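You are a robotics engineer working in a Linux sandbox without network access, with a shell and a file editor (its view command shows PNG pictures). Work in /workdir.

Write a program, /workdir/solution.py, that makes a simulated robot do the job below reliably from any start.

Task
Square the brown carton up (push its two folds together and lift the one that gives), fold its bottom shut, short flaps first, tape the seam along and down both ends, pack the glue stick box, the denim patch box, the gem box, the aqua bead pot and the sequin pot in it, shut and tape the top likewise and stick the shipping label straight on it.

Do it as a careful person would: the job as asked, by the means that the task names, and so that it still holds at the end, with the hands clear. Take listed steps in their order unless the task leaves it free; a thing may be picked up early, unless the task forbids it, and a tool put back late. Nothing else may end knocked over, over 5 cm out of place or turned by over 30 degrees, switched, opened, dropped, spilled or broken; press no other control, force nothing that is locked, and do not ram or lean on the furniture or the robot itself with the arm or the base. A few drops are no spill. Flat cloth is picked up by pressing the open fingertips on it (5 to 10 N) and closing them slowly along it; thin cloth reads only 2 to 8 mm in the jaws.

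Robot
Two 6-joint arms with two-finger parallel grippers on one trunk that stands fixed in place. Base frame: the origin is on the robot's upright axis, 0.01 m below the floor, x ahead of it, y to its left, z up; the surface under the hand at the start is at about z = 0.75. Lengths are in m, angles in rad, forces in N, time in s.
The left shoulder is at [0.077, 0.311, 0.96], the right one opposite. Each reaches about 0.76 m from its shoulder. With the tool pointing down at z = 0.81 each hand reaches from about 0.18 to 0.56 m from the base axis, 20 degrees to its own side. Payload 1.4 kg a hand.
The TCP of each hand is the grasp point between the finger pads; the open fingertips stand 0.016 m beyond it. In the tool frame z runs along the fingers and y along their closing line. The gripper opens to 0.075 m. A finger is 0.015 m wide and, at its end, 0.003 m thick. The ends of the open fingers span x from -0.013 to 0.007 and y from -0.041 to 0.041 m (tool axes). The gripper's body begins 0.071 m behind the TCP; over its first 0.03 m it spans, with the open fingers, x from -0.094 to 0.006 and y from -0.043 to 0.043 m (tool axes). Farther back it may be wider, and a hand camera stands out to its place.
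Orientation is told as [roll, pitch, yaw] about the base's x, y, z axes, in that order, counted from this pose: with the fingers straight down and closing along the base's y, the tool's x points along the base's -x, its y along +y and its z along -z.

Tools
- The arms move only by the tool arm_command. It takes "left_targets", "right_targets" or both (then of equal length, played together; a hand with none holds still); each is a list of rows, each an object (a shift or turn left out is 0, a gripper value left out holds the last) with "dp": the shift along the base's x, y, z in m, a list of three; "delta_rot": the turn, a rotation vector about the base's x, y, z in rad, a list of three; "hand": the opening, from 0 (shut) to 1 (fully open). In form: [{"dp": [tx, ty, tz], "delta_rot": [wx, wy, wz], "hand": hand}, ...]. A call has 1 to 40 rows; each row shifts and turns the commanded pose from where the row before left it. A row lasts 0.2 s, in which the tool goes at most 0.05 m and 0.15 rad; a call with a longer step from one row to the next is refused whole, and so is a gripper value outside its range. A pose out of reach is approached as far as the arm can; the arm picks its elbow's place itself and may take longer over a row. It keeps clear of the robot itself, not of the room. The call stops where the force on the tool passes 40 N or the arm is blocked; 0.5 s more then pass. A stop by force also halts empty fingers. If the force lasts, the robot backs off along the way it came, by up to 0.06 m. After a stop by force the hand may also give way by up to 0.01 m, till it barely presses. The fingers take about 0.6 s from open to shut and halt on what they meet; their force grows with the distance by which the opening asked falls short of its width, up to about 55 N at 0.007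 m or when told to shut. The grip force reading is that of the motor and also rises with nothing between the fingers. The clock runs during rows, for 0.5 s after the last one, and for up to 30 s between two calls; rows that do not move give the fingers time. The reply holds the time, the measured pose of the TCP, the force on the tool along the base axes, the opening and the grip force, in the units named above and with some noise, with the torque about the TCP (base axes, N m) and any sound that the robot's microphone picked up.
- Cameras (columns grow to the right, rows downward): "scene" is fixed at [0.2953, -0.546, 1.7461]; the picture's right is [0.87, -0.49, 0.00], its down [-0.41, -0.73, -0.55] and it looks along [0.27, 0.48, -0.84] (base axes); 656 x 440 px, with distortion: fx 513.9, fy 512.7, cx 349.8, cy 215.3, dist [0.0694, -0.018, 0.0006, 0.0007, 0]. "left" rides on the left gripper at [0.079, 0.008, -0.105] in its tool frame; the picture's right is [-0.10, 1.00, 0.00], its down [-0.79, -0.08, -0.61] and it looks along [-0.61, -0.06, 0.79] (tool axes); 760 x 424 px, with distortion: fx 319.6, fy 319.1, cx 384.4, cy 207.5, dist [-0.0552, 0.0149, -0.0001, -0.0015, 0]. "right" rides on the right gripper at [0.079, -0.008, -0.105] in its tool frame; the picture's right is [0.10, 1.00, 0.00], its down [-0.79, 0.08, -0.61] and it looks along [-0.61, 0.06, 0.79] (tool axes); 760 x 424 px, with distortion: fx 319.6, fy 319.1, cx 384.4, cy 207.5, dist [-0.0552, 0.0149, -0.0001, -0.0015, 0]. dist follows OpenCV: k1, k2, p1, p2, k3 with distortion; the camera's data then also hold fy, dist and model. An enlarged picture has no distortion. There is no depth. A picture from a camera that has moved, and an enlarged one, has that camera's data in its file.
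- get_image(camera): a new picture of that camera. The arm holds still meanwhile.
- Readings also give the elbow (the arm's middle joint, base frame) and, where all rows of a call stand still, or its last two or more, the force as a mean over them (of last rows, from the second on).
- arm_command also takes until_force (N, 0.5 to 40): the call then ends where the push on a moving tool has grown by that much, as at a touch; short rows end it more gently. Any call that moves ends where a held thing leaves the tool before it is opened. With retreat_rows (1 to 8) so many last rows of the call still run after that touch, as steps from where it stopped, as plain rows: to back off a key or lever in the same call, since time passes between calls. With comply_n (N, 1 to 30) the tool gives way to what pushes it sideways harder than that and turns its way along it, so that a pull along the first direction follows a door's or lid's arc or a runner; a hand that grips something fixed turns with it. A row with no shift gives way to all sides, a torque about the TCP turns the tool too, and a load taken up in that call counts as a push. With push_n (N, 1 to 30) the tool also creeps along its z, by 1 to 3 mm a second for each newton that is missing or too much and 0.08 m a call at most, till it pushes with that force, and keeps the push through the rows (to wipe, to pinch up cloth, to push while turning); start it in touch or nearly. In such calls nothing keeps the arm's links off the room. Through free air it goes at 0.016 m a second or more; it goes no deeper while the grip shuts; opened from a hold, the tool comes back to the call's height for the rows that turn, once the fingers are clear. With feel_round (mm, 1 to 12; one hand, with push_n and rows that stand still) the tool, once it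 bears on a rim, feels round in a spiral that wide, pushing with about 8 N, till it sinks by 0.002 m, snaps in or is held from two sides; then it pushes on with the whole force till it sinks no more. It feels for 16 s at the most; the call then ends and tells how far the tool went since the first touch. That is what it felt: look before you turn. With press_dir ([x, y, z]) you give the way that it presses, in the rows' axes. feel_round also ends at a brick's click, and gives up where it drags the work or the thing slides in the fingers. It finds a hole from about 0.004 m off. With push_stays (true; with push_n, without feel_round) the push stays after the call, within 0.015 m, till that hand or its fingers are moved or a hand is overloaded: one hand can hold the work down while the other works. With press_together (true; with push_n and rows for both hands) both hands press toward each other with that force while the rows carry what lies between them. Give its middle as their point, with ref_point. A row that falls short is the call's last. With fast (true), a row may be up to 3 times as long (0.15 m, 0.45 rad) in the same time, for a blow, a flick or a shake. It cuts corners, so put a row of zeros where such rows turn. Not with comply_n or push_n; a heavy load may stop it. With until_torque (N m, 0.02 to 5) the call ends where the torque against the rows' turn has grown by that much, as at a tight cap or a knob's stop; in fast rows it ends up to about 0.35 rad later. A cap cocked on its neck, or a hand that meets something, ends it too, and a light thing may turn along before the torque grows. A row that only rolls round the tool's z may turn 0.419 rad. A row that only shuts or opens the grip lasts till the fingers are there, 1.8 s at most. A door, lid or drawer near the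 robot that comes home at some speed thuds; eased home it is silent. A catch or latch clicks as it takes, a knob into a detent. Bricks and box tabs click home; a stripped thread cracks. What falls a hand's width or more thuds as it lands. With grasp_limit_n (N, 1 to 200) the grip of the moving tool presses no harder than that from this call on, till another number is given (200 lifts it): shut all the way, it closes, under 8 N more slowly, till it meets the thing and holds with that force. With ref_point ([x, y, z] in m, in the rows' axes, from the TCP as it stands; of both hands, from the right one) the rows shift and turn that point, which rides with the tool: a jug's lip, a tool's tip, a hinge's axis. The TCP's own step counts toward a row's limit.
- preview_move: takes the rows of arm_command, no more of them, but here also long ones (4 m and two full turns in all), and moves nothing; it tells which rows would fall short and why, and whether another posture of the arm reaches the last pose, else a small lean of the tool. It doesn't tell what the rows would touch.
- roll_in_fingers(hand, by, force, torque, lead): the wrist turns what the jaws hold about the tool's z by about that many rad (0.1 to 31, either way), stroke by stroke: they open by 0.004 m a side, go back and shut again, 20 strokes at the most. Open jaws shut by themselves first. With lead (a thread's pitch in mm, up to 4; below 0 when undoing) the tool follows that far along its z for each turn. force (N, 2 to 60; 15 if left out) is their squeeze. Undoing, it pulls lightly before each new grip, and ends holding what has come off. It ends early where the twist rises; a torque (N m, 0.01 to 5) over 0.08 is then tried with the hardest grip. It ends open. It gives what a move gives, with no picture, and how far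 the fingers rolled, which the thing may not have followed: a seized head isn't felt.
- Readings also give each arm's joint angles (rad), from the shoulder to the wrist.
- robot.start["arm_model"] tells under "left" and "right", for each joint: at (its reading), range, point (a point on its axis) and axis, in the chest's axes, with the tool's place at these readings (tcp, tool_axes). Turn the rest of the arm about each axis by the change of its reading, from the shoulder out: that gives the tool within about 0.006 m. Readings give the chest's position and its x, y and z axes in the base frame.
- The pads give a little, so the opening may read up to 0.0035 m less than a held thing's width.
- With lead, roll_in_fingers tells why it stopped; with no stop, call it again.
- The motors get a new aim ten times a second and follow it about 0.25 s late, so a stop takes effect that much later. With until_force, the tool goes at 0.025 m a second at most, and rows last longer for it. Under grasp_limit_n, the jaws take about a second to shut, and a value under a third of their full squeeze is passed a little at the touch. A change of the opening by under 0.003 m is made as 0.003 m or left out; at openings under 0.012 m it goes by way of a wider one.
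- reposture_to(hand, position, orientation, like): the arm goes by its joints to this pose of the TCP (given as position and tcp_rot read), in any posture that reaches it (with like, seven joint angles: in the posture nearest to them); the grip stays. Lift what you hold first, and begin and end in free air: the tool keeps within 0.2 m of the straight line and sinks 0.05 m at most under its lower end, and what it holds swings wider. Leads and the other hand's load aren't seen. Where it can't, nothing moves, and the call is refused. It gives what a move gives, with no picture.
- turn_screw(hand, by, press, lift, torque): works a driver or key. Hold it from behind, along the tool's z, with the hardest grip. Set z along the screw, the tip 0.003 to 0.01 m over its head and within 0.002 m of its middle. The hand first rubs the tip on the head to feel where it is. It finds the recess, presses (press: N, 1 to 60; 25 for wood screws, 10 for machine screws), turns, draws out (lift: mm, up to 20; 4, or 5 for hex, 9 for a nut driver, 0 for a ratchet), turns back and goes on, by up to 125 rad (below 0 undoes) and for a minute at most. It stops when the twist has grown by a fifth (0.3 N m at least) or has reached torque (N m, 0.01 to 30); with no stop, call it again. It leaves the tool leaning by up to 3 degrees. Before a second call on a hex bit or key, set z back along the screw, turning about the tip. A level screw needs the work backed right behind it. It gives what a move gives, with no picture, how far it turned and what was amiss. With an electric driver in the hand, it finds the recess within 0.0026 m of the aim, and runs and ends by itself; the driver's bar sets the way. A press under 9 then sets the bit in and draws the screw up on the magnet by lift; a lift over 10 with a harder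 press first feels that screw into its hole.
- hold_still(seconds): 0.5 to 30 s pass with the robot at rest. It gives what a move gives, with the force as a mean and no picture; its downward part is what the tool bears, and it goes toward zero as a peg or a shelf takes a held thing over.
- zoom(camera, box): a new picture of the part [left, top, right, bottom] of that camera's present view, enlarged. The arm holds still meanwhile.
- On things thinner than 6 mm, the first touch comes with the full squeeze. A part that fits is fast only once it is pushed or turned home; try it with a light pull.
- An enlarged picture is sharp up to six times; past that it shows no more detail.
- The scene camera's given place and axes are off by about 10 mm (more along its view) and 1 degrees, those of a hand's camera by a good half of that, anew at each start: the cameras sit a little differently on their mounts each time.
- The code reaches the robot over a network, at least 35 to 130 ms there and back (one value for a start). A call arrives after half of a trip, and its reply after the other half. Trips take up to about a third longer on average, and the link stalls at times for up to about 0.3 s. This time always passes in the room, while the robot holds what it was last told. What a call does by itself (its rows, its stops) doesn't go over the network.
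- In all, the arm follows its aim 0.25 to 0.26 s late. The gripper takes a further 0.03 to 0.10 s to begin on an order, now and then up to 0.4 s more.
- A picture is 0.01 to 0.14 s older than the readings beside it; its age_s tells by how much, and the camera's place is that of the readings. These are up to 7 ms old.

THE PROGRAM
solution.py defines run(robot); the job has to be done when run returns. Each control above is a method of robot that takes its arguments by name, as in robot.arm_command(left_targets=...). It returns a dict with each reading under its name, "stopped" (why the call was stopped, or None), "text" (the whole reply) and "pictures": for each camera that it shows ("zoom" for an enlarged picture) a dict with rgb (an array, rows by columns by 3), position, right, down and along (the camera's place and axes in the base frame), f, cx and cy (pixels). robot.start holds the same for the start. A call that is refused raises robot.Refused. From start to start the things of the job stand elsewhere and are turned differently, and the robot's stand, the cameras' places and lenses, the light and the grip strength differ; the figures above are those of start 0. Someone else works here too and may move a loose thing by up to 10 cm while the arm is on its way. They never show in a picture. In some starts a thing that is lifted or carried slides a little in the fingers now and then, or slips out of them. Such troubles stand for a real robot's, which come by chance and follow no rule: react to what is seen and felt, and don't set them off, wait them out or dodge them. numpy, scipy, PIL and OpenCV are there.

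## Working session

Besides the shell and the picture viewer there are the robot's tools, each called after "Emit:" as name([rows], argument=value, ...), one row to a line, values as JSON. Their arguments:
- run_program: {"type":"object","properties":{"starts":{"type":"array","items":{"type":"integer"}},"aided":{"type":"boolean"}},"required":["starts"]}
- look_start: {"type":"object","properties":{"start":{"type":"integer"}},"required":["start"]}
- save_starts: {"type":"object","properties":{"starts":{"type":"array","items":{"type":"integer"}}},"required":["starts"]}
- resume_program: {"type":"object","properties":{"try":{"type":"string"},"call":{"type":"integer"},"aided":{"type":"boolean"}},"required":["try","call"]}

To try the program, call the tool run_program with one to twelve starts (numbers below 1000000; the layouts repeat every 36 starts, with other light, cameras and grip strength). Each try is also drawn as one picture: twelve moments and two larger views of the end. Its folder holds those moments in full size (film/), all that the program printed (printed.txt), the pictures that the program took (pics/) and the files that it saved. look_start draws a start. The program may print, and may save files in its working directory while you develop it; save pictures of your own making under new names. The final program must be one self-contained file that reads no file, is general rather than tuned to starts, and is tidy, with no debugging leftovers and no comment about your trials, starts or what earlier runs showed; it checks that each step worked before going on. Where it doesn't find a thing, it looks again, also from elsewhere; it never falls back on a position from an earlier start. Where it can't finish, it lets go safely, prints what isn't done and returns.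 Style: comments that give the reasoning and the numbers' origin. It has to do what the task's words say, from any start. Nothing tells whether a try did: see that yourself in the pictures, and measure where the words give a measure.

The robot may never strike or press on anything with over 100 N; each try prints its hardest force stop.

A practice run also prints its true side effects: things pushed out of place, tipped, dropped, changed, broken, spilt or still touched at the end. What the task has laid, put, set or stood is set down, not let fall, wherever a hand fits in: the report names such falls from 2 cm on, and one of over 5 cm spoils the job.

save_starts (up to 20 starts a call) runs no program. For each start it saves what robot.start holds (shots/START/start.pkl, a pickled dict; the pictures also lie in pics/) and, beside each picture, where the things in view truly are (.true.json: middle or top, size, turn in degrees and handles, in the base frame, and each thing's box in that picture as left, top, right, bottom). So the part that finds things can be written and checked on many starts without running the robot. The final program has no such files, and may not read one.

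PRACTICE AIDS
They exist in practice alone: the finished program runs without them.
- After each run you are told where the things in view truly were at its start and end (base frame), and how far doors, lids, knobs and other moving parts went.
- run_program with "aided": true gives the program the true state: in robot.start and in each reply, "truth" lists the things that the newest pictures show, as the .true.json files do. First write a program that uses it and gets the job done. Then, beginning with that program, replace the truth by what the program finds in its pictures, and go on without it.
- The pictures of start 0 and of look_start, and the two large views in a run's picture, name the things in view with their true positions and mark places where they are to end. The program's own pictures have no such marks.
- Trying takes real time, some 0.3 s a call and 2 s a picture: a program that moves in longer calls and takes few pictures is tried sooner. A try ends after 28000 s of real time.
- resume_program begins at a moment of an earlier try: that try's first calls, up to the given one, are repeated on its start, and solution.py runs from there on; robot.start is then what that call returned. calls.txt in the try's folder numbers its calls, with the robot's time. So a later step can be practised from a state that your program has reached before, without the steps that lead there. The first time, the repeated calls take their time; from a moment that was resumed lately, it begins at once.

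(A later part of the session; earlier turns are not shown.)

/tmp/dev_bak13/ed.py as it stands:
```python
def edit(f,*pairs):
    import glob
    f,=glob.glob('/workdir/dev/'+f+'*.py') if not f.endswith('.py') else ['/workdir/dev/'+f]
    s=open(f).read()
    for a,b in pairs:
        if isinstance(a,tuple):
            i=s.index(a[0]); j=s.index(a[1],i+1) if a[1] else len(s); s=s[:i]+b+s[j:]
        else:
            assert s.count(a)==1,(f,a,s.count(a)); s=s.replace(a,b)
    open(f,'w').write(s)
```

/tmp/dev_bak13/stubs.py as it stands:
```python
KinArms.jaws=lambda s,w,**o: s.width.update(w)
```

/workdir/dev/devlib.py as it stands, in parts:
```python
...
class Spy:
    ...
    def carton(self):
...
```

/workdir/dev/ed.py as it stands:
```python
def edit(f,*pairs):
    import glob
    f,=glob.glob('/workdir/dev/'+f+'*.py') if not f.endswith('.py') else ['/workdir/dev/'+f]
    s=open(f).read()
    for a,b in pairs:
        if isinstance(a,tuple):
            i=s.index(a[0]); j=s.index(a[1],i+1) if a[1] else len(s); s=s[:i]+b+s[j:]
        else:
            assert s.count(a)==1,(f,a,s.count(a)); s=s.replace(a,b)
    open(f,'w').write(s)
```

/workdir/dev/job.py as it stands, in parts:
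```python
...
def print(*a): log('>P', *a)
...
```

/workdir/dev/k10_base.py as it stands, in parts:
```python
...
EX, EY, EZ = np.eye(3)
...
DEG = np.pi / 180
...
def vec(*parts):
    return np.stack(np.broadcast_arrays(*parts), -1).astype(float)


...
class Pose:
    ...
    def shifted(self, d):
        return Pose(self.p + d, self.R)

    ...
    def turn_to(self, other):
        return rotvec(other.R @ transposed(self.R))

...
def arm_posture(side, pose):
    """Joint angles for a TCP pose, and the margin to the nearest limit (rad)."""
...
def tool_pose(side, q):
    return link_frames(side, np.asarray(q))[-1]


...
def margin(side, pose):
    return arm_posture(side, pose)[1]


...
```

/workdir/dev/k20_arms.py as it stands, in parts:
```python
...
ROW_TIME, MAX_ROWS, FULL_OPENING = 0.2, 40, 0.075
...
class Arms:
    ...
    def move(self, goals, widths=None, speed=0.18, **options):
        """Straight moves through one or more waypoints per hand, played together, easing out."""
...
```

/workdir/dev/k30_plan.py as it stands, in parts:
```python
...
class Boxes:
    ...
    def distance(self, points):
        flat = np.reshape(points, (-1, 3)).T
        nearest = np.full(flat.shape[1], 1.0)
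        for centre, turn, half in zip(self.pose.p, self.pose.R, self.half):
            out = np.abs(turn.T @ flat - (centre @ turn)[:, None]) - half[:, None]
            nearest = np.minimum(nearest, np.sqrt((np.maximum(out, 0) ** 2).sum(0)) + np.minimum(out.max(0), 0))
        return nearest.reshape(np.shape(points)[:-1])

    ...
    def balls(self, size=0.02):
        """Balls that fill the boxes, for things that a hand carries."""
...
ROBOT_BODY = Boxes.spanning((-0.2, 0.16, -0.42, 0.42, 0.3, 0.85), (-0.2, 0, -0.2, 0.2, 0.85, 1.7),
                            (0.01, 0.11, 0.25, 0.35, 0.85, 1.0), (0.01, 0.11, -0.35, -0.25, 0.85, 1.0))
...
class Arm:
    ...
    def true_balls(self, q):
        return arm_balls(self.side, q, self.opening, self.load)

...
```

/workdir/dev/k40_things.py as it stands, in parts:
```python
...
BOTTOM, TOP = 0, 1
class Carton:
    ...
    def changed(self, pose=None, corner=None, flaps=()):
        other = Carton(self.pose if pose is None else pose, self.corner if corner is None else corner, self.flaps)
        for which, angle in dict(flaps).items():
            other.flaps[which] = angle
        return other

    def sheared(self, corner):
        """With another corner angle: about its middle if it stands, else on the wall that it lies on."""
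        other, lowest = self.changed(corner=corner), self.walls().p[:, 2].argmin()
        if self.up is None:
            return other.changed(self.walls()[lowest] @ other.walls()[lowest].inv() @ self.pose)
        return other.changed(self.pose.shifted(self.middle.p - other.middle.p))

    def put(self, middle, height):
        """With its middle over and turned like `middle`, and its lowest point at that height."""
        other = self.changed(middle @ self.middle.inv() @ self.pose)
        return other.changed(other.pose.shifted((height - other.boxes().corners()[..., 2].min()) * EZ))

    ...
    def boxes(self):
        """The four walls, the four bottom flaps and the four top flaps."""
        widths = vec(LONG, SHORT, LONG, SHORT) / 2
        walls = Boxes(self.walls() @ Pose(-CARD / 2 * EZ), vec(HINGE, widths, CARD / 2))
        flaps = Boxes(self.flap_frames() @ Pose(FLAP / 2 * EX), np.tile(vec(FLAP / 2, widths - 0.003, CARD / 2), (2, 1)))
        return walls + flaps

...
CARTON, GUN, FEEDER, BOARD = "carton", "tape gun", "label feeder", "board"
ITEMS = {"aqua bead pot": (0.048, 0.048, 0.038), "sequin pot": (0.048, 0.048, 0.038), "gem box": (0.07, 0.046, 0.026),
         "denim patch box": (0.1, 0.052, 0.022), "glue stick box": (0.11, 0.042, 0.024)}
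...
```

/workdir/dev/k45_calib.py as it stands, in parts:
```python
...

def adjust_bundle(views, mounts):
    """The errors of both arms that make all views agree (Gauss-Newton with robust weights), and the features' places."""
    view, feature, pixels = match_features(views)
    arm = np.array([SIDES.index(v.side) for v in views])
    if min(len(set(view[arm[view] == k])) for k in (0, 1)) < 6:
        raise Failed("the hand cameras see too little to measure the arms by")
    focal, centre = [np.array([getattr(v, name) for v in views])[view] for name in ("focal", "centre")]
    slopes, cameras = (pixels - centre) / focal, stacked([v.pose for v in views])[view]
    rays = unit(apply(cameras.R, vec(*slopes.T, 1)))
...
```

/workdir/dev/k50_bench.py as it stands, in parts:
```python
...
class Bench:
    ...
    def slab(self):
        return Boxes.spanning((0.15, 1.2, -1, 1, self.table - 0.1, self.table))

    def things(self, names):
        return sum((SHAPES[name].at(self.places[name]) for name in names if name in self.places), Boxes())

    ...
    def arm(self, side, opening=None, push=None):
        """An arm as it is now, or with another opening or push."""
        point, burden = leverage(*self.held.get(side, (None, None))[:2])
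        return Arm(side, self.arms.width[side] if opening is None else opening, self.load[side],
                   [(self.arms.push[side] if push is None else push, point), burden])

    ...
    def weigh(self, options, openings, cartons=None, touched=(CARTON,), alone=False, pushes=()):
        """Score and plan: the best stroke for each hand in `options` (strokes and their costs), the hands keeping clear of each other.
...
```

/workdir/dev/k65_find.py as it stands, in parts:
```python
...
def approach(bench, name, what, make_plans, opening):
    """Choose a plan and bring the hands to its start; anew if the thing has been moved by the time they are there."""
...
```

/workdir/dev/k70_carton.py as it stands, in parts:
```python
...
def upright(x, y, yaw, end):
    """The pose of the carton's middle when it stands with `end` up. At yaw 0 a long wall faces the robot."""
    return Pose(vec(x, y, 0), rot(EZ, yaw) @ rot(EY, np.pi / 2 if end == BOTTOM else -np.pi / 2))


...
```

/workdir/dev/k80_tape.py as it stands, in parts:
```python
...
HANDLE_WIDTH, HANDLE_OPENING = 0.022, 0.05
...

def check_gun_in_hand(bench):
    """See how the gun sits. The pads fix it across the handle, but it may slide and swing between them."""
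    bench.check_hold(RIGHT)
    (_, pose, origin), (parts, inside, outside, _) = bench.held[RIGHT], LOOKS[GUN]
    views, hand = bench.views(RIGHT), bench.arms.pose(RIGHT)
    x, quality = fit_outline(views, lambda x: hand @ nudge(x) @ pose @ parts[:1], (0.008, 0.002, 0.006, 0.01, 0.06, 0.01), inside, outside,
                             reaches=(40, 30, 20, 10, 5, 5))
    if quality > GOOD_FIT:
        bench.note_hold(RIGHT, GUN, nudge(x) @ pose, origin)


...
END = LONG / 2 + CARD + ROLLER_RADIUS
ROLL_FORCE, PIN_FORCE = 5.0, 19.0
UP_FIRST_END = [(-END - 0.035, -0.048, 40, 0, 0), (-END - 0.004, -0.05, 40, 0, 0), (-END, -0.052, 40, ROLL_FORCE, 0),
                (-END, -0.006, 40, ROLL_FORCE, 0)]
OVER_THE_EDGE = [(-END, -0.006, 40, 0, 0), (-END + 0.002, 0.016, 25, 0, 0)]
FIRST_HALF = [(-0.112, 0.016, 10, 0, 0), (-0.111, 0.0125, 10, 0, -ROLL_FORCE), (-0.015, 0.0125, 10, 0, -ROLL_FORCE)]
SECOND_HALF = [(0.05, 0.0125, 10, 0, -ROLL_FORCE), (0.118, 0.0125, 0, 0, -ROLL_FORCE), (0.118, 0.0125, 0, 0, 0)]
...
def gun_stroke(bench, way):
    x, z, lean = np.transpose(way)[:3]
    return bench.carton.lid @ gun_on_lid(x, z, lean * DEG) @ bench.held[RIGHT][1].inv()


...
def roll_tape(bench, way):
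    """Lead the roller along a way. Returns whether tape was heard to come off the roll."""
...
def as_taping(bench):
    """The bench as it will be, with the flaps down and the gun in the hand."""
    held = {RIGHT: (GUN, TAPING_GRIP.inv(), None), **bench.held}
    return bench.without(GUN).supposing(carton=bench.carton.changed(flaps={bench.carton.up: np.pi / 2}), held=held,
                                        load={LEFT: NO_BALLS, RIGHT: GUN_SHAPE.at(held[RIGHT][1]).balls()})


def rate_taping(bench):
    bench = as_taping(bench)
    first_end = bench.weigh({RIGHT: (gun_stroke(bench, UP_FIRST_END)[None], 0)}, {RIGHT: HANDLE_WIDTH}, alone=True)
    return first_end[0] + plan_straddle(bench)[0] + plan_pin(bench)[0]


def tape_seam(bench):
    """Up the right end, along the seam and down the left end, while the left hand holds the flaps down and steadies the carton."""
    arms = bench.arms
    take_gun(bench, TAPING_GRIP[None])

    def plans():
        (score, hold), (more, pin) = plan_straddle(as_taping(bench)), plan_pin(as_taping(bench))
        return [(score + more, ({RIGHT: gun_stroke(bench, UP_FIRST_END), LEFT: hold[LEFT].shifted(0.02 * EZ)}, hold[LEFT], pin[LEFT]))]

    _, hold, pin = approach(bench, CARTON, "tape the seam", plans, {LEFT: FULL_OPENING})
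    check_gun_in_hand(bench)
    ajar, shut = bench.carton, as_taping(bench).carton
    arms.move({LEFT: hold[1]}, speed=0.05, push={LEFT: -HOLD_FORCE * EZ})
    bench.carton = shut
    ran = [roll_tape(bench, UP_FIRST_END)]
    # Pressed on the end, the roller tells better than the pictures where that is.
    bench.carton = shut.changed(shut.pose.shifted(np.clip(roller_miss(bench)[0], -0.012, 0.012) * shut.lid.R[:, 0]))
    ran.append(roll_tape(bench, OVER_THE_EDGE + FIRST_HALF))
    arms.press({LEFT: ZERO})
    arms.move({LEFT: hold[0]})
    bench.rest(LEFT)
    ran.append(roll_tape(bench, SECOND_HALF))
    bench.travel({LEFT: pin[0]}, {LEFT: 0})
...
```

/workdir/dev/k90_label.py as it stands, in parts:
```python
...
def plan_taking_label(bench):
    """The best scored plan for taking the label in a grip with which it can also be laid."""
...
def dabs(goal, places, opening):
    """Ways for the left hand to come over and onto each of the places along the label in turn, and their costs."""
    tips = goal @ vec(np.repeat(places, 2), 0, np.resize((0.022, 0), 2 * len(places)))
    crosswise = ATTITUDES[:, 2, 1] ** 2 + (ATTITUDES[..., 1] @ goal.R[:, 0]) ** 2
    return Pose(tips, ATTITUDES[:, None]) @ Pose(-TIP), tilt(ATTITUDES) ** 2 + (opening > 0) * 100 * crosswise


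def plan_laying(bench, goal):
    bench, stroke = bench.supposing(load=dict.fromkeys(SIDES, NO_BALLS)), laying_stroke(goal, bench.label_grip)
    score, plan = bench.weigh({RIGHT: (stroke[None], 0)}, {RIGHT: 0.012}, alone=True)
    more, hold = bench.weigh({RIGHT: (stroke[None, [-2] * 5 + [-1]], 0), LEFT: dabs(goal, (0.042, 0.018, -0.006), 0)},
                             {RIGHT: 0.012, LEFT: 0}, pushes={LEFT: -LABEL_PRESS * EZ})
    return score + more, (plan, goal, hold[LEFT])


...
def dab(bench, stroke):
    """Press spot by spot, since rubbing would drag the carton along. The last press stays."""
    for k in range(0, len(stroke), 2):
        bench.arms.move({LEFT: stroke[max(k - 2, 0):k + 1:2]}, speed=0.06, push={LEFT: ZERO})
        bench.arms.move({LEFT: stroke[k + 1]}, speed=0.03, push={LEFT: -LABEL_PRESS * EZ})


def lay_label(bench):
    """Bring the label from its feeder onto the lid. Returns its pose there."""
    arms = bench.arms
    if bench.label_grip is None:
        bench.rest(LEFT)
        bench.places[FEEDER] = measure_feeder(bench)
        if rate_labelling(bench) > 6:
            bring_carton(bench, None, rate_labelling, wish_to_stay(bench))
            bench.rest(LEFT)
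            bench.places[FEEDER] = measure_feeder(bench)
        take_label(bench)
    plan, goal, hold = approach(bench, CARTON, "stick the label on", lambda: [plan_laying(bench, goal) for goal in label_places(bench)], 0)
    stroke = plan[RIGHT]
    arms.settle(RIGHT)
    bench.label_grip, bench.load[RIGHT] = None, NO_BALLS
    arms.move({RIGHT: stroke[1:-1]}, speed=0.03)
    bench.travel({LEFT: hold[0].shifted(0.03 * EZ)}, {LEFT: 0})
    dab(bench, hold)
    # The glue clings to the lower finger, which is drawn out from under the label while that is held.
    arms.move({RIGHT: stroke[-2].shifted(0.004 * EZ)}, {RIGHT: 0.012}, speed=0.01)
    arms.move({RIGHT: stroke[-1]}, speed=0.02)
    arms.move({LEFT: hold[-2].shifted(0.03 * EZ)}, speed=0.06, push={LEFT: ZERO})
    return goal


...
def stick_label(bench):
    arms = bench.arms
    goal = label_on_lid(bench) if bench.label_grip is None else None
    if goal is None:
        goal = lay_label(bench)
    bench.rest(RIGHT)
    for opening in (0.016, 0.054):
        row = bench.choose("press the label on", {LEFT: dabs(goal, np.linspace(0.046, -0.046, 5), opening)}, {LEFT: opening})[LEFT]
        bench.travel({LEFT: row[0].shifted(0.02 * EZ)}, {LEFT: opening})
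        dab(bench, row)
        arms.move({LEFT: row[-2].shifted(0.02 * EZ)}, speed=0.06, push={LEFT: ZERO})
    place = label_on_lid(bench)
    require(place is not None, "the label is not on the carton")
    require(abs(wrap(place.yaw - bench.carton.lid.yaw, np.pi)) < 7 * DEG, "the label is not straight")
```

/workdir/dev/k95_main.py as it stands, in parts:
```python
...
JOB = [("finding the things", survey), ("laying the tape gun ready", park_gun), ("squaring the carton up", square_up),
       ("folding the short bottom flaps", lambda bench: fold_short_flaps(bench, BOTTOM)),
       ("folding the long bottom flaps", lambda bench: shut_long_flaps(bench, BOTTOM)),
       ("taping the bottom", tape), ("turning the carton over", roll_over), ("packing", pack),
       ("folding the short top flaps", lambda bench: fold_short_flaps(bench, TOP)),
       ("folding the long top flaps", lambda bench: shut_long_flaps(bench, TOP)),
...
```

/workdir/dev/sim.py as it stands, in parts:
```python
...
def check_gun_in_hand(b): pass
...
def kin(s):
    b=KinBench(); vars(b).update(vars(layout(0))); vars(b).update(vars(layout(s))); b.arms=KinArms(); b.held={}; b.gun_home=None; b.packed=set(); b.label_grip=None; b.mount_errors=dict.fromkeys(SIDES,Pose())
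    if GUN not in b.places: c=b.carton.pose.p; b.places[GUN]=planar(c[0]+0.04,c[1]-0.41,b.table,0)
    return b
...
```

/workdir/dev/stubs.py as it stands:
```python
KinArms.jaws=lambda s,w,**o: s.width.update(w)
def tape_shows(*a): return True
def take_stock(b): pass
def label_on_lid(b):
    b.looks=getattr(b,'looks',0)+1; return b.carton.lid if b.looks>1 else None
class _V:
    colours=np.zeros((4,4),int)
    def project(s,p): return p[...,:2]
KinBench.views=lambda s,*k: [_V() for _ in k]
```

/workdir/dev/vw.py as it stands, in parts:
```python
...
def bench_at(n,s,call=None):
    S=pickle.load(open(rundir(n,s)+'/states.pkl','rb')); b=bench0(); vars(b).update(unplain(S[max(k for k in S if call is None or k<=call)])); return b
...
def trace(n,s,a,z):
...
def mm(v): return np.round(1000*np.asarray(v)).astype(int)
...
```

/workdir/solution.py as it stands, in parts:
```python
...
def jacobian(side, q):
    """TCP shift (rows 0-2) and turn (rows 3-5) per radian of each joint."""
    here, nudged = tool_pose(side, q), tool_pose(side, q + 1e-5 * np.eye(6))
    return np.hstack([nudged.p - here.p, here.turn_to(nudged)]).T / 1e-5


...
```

```bash
cd /workdir && dev/P 66 7 158 170 | cut -c1-210; cat > /tmp/t11.py <<'E'
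exec(open('/workdir/dev/vw.py').read())
b=bench_at(66,7,160)
for h,c,P in trace(66,7,160,170):
    T={t['name']:t for t in h.get('truth') or []}
    print(h['n'],mm(b.things([FEEDER]).distance(c.boxes().balls(0.01)[:,:3]).min()),T.get('label feeder',{}).get('centre'),T.get('label feeder',{}).get('yaw'))
E
python3 /tmp/t11.py
```

```text
#158 | L[.306 .115 .758] e[14 -23 0] r[-6 -3 -1] F[1 -3 -4] w.0 | R[.501 -.206 .756] e[5 6 2] r[3 -1 0] F[2 2 4] w.0 C[.411, .027, .743] y-45 t2 W=2.0
#159 | L[.313 .121 .759] e[21 -17 2] r[-4 -5 0] F[-2 -1 -2] w.0 | R[.497 -.21 .756] e[0 1 1] r[0 -1 0] F[-4 -2 6] w.0 C[.412, .028, .743] y-45 t2 W=2.0
#160 | L[.357 .112 .764] e[21 -39 7] r[-8 -4 -2] F[-9 3 2] w.0 | R[.438 -.242 .757] e[9 2 2] r[1 -2 0] F[6 4 -3] w.0 C[.403, .022, .742] y-50 t2 W=2.0
#161 | L[.348 .131 .761] e[12 -19 3] r[-4 -2 -1] F[1 -3 6] w.0 | R[.439 -.242 .758] e[9 3 3] r[1 -2 0] F[4 0 -2] w.0 C[.404, .022, .741] y-51 t1 W=2.0
#162 | L[.334 .154 .754] e[-2 4 -3] r[1 0 1] F[0 0 4] w.0 | R[.43 -.244 .758] e[0 1 3] r[0 -1 -1] F[2 -1 2] w.0 C[.403, .022, .742] y-51 t2 W=2.0
#163 | L[.373 .171 .756] e[-54 25 -1] r[6 12 2] F[-16 11 4] w.0 | R[.422 -.258 .761] e[16 4 6] r[1 -4 0] F[5 5 -4] w.0 C[.419, .038, .742] y-56 t2 W=2.0
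#164 | L[.391 .179 .761] e[-36 33 3] r[8 8 1] F[-16 11 0] w.0 | R[.412 -.256 .755] e[6 5 0] r[2 -1 0] F[4 3 -5] w.0 C[.429, .046, .742] y-59 t1 W=2.0
#165 | L[.44 .153 .758] e[13 7 0] r[2 -3 0] F[-6 8 -4] w.0 | R[.407 -.26 .755] e[1 1 0] r[1 0 0] F[3 2 -4] w.0 C[.467, .017, .741] y-64 t1 W=2.0
#166 | L[.457 .141 .758] e[30 -5 1] r[-1 -6 -1] F[-1 -1 -1] w.0 | R[.392 -.283 .757] e[-14 -22 2] r[-4 3 -2] F[-1 2 3] w.0 C[.479, .002, .739] y-67 t0 W=2.0
#167 | L[.452 .164 .802] e[24 2 3] r[0 -5 -1] F[0 -1 -5] w.0 | R[.395 -.299 .798] e[-11 -21 1] r[-5 1 -2] F[-1 0 -6] w.0
#168 | L[.323 .051 .981] e[5 -6 3] r[-1 -1 0] F[5 -6 3] w.0
#169 | L[.323 .052 .981] e[4 -5 3] r[-1 -1 0] F[5 -6 3] w74.9
#170 | R[.306 -.227 .948] e[0 -9 -3] r[-1 0 -1] F[5 0 2] w.0
160 -1 [0.651, -0.25, 0.775] -102.0
161 -1 [0.651, -0.25, 0.775] -102.0
162 -1 [0.651, -0.25, 0.775] -102.0
163 0 [0.651, -0.25, 0.775] -102.0
164 1 [0.651, -0.251, 0.775] -102.0
165 -9 None None
166 -14 None None
167 -14 [0.683, -0.306, 0.775] -86.0
168 -14 [0.683, -0.306, 0.775] -86.0
169 -14 [0.683, -0.306, 0.775] -86.0
170 -14 None None
```

```bash
cd /workdir && cat > /tmp/e4.py <<'E'
exec(open('/workdir/dev/ed.py').read())
edit('k80',(("UP_FIRST_END = [","FIRST_HALF = ["),'''UP_FIRST_END = {lean: [(-END - 0.03, -0.048, lean, 0, 0), (-END - 0.004, -0.05, lean, 0, 0), (-END, -0.052, lean, ROLL_FORCE, 0),
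                       (-END, -0.006, lean, ROLL_FORCE, 0)] for lean in (40, 28, 16)}  # more upright, the roll clears a low thing
OVER_THE_EDGE = [(-END, -0.006, 32, 0, 0), (-END + 0.002, 0.016, 25, 0, 0)]
'''),
(("def rate_taping","def tape_seam"),'''def plan_first_end(bench):
    return min((bench.weigh({RIGHT: (gun_stroke(bench, way)[None], (40 - lean) / 30)}, {RIGHT: HANDLE_WIDTH}, alone=True)[0], way)
               for lean, way in UP_FIRST_END.items())


def rate_taping(bench):
    return sum(plan(as_taping(bench))[0] for plan in (plan_first_end, plan_straddle, plan_pin))


'''),
(("        (score, hold), (more, pin) =","    check_gun_in_hand(bench)\n    ajar"),'''        scores, (way, hold, pin) = zip(*[plan(as_taping(bench)) for plan in (plan_first_end, plan_straddle, plan_pin)])
        return [(sum(scores), ({RIGHT: gun_stroke(bench, way), LEFT: hold[LEFT].shifted(0.02 * EZ)}, way, hold[LEFT], pin[LEFT]))]

    _, up_first_end, hold, pin = approach(bench, CARTON, "tape the seam", plans, {LEFT: FULL_OPENING})
'''),
("roll_tape(bench, UP_FIRST_END)","roll_tape(bench, up_first_end)"))
E
python3 /tmp/e4.py; cat dev/F; (dev/S 1,12 $(seq 0 35) > /tmp/all.txt 2>&1 &) ; sleep 570; dev/F
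```

```text
#!/bin/bash
# only the flagged words of a sim output
awk '{s=$1; f=0; for(i=2;i<=NF;i++){ if($i=="FAILED")f=1; if(f||$i~/!/||$i~/^\(/) s=s" "$i}; print s}' ${1:-/tmp/sim.txt} | sed 's/0\./\./g; s/|//g' | sort -n
0 (.44,-.08,43) (.44,-.08,43) (.40,-.04,58) (.44,-.08,43)
1 (.44,-.04,48) (.44,-.04,48) (.42,-.00,38) (.48,-.02,53)
2 (.44,-.04,48) (.44,-.04,48) (.42,-.00,38) (.44,-.04,48)
3 (.44,-.08,43) (.44,-.08,43) (.38,-.06,48) (.44,-.08,43)
4 (.44,-.12,38) (.44,-.12,38) pack-denim-patch-box:6.8! pack-glue-stick-box:8.0! (.44,-.08,58) (.44,-.12,38) m-.16!
5 (.44,-.04,48) (.44,-.04,48) (.42,-.00,38) (.44,-.04,48) m-.02!
6 (.44,-.06,48) (.44,-.06,48) (.38,-.06,28) (.44,-.06,48)
7 (.44,-.04,48) (.44,-.04,48) (.42,-.00,38) (.46,-.00,48)
8 (.44,-.04,48) (.44,-.04,48) (.42,-.02,28) (.44,-.04,48) m-.02!
9 (.44,-.04,48) (.44,-.04,48) (.42,-.00,38) (.42,-.00,38) tape-seam:6.1! take-label:5.4!
10 (.44,-.04,48) (.44,-.04,48) (.42,-.02,53) (.44,-.08,43) take-label:4.6!
11 (.44,-.04,48) (.44,-.04,48) (.42,.00,38) carry:4.7! carry:7.7! carry:8.2! (.42,-.14,33)
12 (.44,-.04,48) (.44,-.04,48) (.42,-.02,23) (.44,-.04,48)
13 (.44,-.04,48) (.44,-.04,48) (.42,-.00,38) (.44,-.04,48)
14 (.44,-.04,48) (.44,-.04,48) (.42,-.02,38) (.44,-.04,48)
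15 (.44,-.04,48) (.44,-.04,48) (.42,-.00,38) (.46,.04,58)
16 (.44,-.04,48) (.44,-.04,48) (.42,-.00,38) (.44,-.04,48) m-.07!
17 (.44,-.04,48) (.44,-.04,48) (.42,-.00,38) (.44,-.00,53)
```

```bash
cd /workdir && sleep 520; dev/F | tail -18; grep "^4 \|^5 \|^16 " /tmp/sim.txt | sed 's/.*fold-long/fold-long/'
```

```text
17 (.44,-.04,48) (.44,-.04,48) (.42,-.00,38) (.44,-.00,53)
18 (.44,-.04,48) (.44,-.04,48) (.42,-.02,38) (.42,-.02,38)
19 (.44,-.04,48) (.44,-.04,48) (.42,-.00,38) (.44,-.04,48)
21 (.44,-.12,38) (.44,-.12,38) pack-glue-stick-box:6.8! pack-denim-patch-box:7.2! (.42,-.10,8) (.44,-.12,38)
22 (.44,-.04,48) (.44,-.04,48) (.42,-.00,38) (.44,-.04,48)
23 (.44,-.04,48) (.44,-.04,48) reach-glue-stick-box:6.5! (.44,-.00,38) (.44,-.04,48) m-.09!
24 (.44,-.04,48) (.44,-.04,48) (.42,-.00,38) (.44,-.04,48)
25 (.44,-.04,48) (.44,-.04,48) (.44,-.00,38) (.44,-.04,48) m-.03!
26 (.44,-.04,48) (.44,-.04,48) (.42,-.00,38) (.44,-.04,48)
27 (.44,-.06,48) (.44,-.06,48) (.38,-.06,13) (.44,-.08,43)
28 (.44,-.04,48) (.44,-.04,48) (.42,-.00,38) (.44,-.04,48)
29 (.44,-.04,48) (.44,-.04,48) reach-glue-stick-box:5.2! (.44,-.00,38) (.44,-.04,48)
30 (.44,-.06,48) (.44,-.06,48) (.38,-.04,28) (.44,-.06,48) take-label:8.5!
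31 (.44,-.04,48) (.44,-.04,48) (.42,-.00,38) (.44,-.04,48)
32 (.44,-.04,48) (.44,-.04,48) (.42,-.00,38) (.44,-.04,48)
33 carry:4.5! (.44,-.04,48) (.44,-.04,48) (.42,-.00,38) (.44,-.04,48)
34 (.44,-.04,48) (.44,-.04,48) (.42,-.00,38) (.44,-.04,48)
35 (.44,-.06,48) (.44,-.06,48) (.38,-.04,18) (.44,-.06,48) take-label:5.4!
fold-long-flap:0.4 shut-long-flap:0.1 shut-long-flap:0.2 (0.44,-0.12,38)| take-tape-gun:0.0 tape-seam:1.8 | slide:0.5 take-label:0.6 stick-label-on:2.0 press-label-on:2.4 press-label-on:2.4 m-0.16!| take-tape-gun:0.0 | T1028 cpu55
fold-long-flap:0.3 shut-long-flap:0.2 shut-long-flap:0.1 (0.44,-0.04,48)| take-tape-gun:0.0 tape-seam:1.8 | take-label:1.5 stick-label-on:1.0 press-label-on:0.5 press-label-on:0.5 m-0.02!| take-tape-gun:0.0 | T976 cpu52
fold-long-flap:0.3 shut-long-flap:0.2 shut-long-flap:0.1 (0.44,-0.04,48)| take-tape-gun:0.0 tape-seam:3.7 | take-label:1.5 stick-label-on:1.0 press-label-on:0.5 press-label-on:0.5 m-0.07!| take-tape-gun:0.0 | T979 cpu55
```

```bash
cd /workdir && cat > /tmp/e5.py <<'E'
exec(open('/workdir/dev/ed.py').read())
edit('k90',
('''    tips = goal @ vec(np.repeat(places, 2), 0, np.resize((0.022, 0), 2 * len(places)))''',
 '''    tips = goal @ vec(np.pad(np.repeat(places, 2), 1, "edge"), 0, np.r_[0.045, np.tile((0.022, 0), len(places)), 0.045])'''),
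("to come over and onto each of the places along the label in turn, and their costs","to come down, go over and onto each of the places along the label and rise again, and their costs"),
("stroke[None, [-2] * 5 + [-1]]","stroke[None, [-2] * 6 + [-1] * 2]"),
('''    for k in range(0, len(stroke), 2):
        bench.arms.move({LEFT: stroke[max(k - 2, 0):k + 1:2]}''','''    for k in range(1, len(stroke) - 1, 2):
        bench.arms.move({LEFT: stroke[max(k - 2, 1):k + 1:2]}'''),
("hold[0].shifted(0.03 * EZ)","hold[0]"),("hold[-2].shifted(0.03 * EZ)","hold[-1]"),
("row[0].shifted(0.02 * EZ)","row[0]"),("row[-2].shifted(0.02 * EZ)","row[-1]"))
E
python3 /tmp/e5.py; dev/F | grep "^20"; cat >> dev/stubs.py <<'E'
def worst(b,side,poses,opening=0.012):
    "what is nearest to an arm along some poses"
    out=[]; G={**{n:b.things([n]) for n in b.places},'clutter':b.clutter,'carton':b.carton.boxes(),'slab':b.slab(),'body':ROBOT_BODY}
    c,r=b.arm(side,opening).true_balls(arm_posture(side,poses)[0]); c,r=c[:,12:],r[12:]
    for n,B in G.items():
        d=B.distance(c)-r; k=np.unravel_index(d.argmin(),d.shape)
        if d[k]<0.02: out.append(f'{n[:7]} {mm(d[k])} step{k[0]} ball{k[1]+12}')
    return margin(side,poses).round(2).tolist(),out
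E
cat > /tmp/t9.py <<'E'
__name__='x'
exec(open('/workdir/dev/sim.py').read())
for s in map(int,sys.argv[1:]):
    b=kin(s); OUT=[]; JOB[1][1](b)
    for n in ITEMS: b.places.pop(n)
    c=b.carton.sheared(np.pi/2).changed(flaps={BOTTOM:np.pi/2,TOP:np.pi/2})
    print(s,'feeder',b.places[FEEDER].p.round(2),round(b.places[FEEDER].yaw/DEG),'gun',b.places[GUN].p.round(2),'home',b.gun_home.p.round(2),'board',b.places[BOARD].p.round(2))
    for x,y,w in ((0.44,-0.04,48),(0.42,0.02,58)):
        b.carton=c.put(upright(x,y,w*DEG,TOP),b.table); t=as_taping(b)
        if s in (9,11,16):
            print('  ',[round(float(p(t)[0]),1) for p in (plan_first_end,plan_straddle,plan_pin)])
            for l in (40,16): print('     ',l,worst(t,RIGHT,gun_stroke(t,UP_FIRST_END[l])))
        if s not in (11,16):
            sc,p=plan_taking_label(b); print('   label',round(sc,1),worst(b,RIGHT,p[RIGHT][:3]),p[RIGHT].R[0][:,2].round(2))
E
python3 /tmp/t9.py 9 11 16 30 35
```

```text
9 feeder [ 0.58 -0.31  0.72] -13 gun [ 0.35 -0.62  0.72] home [ 0.35 -0.37  0.72] board [0.56 0.3  0.72]
   [3.7, 0.0, 1.8]
      40 ([0.54, 0.56, 0.57, 0.57], ['label f 7 step0 ball71', 'clutter -27 step0 ball64', 'carton 2 step2 ball76'])
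      16 ([0.6, 0.54, 0.53, 0.67], ['clutter 3 step0 ball70', 'carton 1 step2 ball76'])
   label 37.2 ([0.18, 0.29, 0.44], ['label f 17 step1 ball12', 'tape gu 19 step1 ball27']) [ 0.78  0.61 -0.17]
   [5.0, 0.0, 23.5]
      40 ([0.53, 0.56, 0.56, 0.56], ['clutter -29 step0 ball64', 'carton 2 step2 ball76'])
      16 ([0.62, 0.62, 0.61, 0.66], ['clutter 1 step0 ball64', 'carton 1 step2 ball77'])
   label 40.0 ([0.14, 0.13, 0.13], ['label f 17 step1 ball13', 'carton -38 step0 ball30']) [ 0.43 -0.89 -0.17]
11 feeder [ 0.63 -0.2   0.73] 5 gun [ 0.42 -0.49  0.73] home [ 0.43 -0.28  0.73] board [0.34 0.36 0.73]
   [40.0, 0.0, 1.5]
      40 ([0.54, 0.56, 0.57, 0.57], ['label f -40 step0 ball78', 'carton 2 step2 ball76'])
      16 ([0.61, 0.55, 0.54, 0.67], ['label f -40 step0 ball78', 'carton 1 step2 ball76'])
   [1.3, 0.0, 24.2]
      40 ([0.53, 0.56, 0.56, 0.56], ['label f -28 step0 ball71', 'clutter -9 step0 ball64', 'carton 2 step2 ball76'])
      16 ([0.62, 0.63, 0.62, 0.66], ['label f 11 step0 ball59', 'clutter 13 step0 ball64', 'carton 1 step2 ball76'])
16 feeder [ 0.64 -0.26  0.74] 6 gun [ 0.35 -0.62  0.74] home [ 0.44 -0.37  0.74] board [0.41 0.3  0.74]
   [2.8, 0.0, 0.9]
      40 ([0.54, 0.56, 0.57, 0.57], ['label f -36 step2 ball71', 'carton 2 step2 ball77'])
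      16 ([0.63, 0.59, 0.58, 0.67], ['label f 5 step2 ball59', 'carton 1 step2 ball76'])
   [0.4, 0.0, 26.6]
      40 ([0.53, 0.56, 0.56, 0.56], ['label f 11 step0 ball31', 'carton 2 step2 ball77'])
      16 ([0.62, 0.65, 0.65, 0.66], ['carton 1 step2 ball77'])
30 feeder [ 0.58 -0.38  0.74] -12 gun [ 0.42 -0.53  0.74] home [ 0.37 -0.44  0.74] board [0.38 0.22 0.74]
   label 8.5 ([0.07, 0.17, 0.35], ['tape gu -2 step1 ball31']) [ 0.82  0.55 -0.18]
   label 3.3 ([0.05, 0.16, 0.12], []) [ 0.52 -0.83 -0.18]
35 feeder [ 0.59 -0.37  0.75] -9 gun [ 0.44 -0.52  0.75] home [ 0.38 -0.42  0.75] board [0.37 0.22 0.75]
   label 5.4 ([0.09, 0.19, 0.37], ['tape gu 2 step1 ball31']) [ 0.83  0.52 -0.2 ]
   label 1.6 ([0.17, 0.24, 0.21], []) [ 0.56 -0.81 -0.18]
```

```bash
cd /workdir && dev/S 11,11 4 20 | cut -c1-300; dev/J "LAST=12; SUBST=False" 0 && python3 dev/dry.py 2 | tail -5
```

```text
4 slide:0.5 take-label:0.6 stick-label-on:2.1 press-label-on:2.0 press-label-on:2.0 | T1012 cpu64
20 slide:0.3 take-label:1.5 stick-label-on:0.6 press-label-on:2.0 press-label-on:2.0 | T1002 cpu66
undefined jacobian in adjust_bundle
> BUG eback (most recent call last):
>P While finding the things: name 'jacobian' is not defined.
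> BUG eback (most recent call last):
> GAVE UP 0
dry calls 410 worst margin (np.float64(0.127), 374, 'left', array([0.357, 0.333, 0.998]))
```

```bash
cd /workdir && grep -n "jacobian" -B6 -A6 dev/k45_calib.py; grep -n "def bearing" -B22 -A22 dev/k10_base.py; grep -n "def jacobian" -A12 /tmp/dev_bak13/k10_base.py
```

```text
76-    columns = np.c_[15 * arm[view, None] + np.arange(15), 30 + 6 * view[:, None] + np.arange(6),
77-                    len(prior) + 3 * feature[:, None] + np.arange(3)]
78-    for tolerance in np.r_[np.geomspace(25, 0.7, 12), 0.7, 0.7]:  # pixels
79-        joints = [v.joints[v.side] + errors[k, :6] for v, k in zip(views, arm)]
80-        tools = stacked([tool_pose(v.side, q) for v, q in zip(views, joints)])
81-        cameras = tools @ stacked([mounts[v.side] for v in views]) @ nudge(errors[arm, 6:12]) @ nudge(own)
82:        shift, turn = np.split(np.array([jacobian(v.side, q) for v, q in zip(views, joints)]), 2, 1)
83-        back = transposed(cameras.R)
84-        per_joint = np.concatenate([back @ (shift - skew(cameras.p - tools.p) @ turn), back @ turn], 1)
85-        local = cameras.shifted(errors[arm, 12:]).inv()[view] @ points[feature]
86-        depth = np.maximum(local[:, 2:], 0.05)
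87-        miss = (local[:, :2] / depth - slopes) * focal
88-        weight = (local[:, 2] > 0.05) / np.hypot(1, length(miss) / tolerance)
188-
189-
190-def link_pitches(q):
191-    """How far upper arm, forearm and wrist link lean from the vertical."""
192-    return np.cumsum(q[..., 1:4], -1) - (0, FOREARM_KINK, 0)
193-
194-
195-def link_frames(side, q):
196-    """Frames at the starts of the three links (z along each), and the TCP's."""
197-    heading, pitches = rot(EZ, MIRROR[side] * q[..., 0]), link_pitches(q)
198-    frames, at = [], ARM_ROOT[side] + ROOT_SHIFT[side] + SHOULDER_OUT * heading[..., 0]
199-    for i, link in enumerate(LINKS):
200-        frames.append(Pose(at, heading @ rot(EY, pitches[..., i])))
201-        at = frames[-1] @ (link * EZ)
202-    R = frames[-1].R @ rot(EX, MIRROR[side] * (q[..., 4] - np.pi / 2)) @ rot(EZ, MIRROR[side] * q[..., 5])
203-    return frames + [Pose(at + apply(R, WRIST_TO_TCP), R)]
204-
205-
206-def tool_pose(side, q):
207-    return link_frames(side, np.asarray(q))[-1]
208-
209-
210:def bearing(side, q, efforts):
211-    """The joint torques for `efforts`: forces that the hand exerts, each with its point in tool axes."""
212-    here, nudged = tool_pose(side, q[..., None, :]), tool_pose(side, q[..., None, :] + 1e-5 * np.eye(6))
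213-    return sum((nudged @ point - here @ point) @ force for force, point in efforts) / 1e-5
214-
215-
216-def margin(side, pose):
217-    return arm_posture(side, pose)[1]
218-
219-
220-def weight_torque(side, q):
221-    """What the arm's own weight does to each joint: about 8 N of hand, and 4, 7 and 11 N more up the arm."""
222-    torque = bearing(side, q, [(-8 * EZ, vec(-0.035, 0, -0.115))])
223-    torque[1:4] += np.cumsum((np.sin(link_pitches(q)) * (5.8, 2.75, 0.24))[::-1])[::-1]
224-    return torque
225-
226-
227-def read_pose(reply, side):
228-    turn = Rotation.from_euler("xyz", reply[side + "_tcp_rot"]).as_matrix()
229-    return Pose(reply[side + "_position"] + ROOT_SHIFT[side], turn @ TOOL_DOWN)
210:def jacobian(side, q):
211-    """TCP shift (rows 0-2) and turn (rows 3-5) per radian of each joint."""
212-    here, nudged = tool_pose(side, q), tool_pose(side, q + 1e-5 * np.eye(6))
213-    return np.hstack([nudged.p - here.p, here.turn_to(nudged)]).T / 1e-5
214-
215-
216-def margin(side, pose):
217-    return arm_posture(side, pose)[1]
218-
219-
220-def weight_torque(side, q):
221-    """What the arm's own weight does to each joint: about 8 N of hand, and 4, 7 and 11 N more up the arm."""
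222-    hand = tool_pose(side, q).R @ vec(-0.035, 0, -0.115)
```

```bash
cd /workdir && python3 - <<'E'
exec(open('/workdir/dev/ed.py').read())
edit('k45',("def adjust_bundle",'''def jacobian(side, q):
    """TCP shift (rows 0-2) and turn (rows 3-5) per radian of each joint."""
    here, nudged = tool_pose(side, q), tool_pose(side, q + 1e-5 * np.eye(6))
    return np.hstack([nudged.p - here.p, here.turn_to(nudged)]).T / 1e-5


def adjust_bundle'''))
E
dev/J "LAST=12; SUBST=False" 0 && timeout 500 python3 dev/dry.py 2 | tail -4
```

```text
>P While finding the things: the carton can't be seen.
>P While finding the things: the carton can't be seen.
> GAVE UP 0
dry calls 715 worst margin (np.float64(0.006), 104, 'right', array([ 0.246, -0.055,  1.148]))
```

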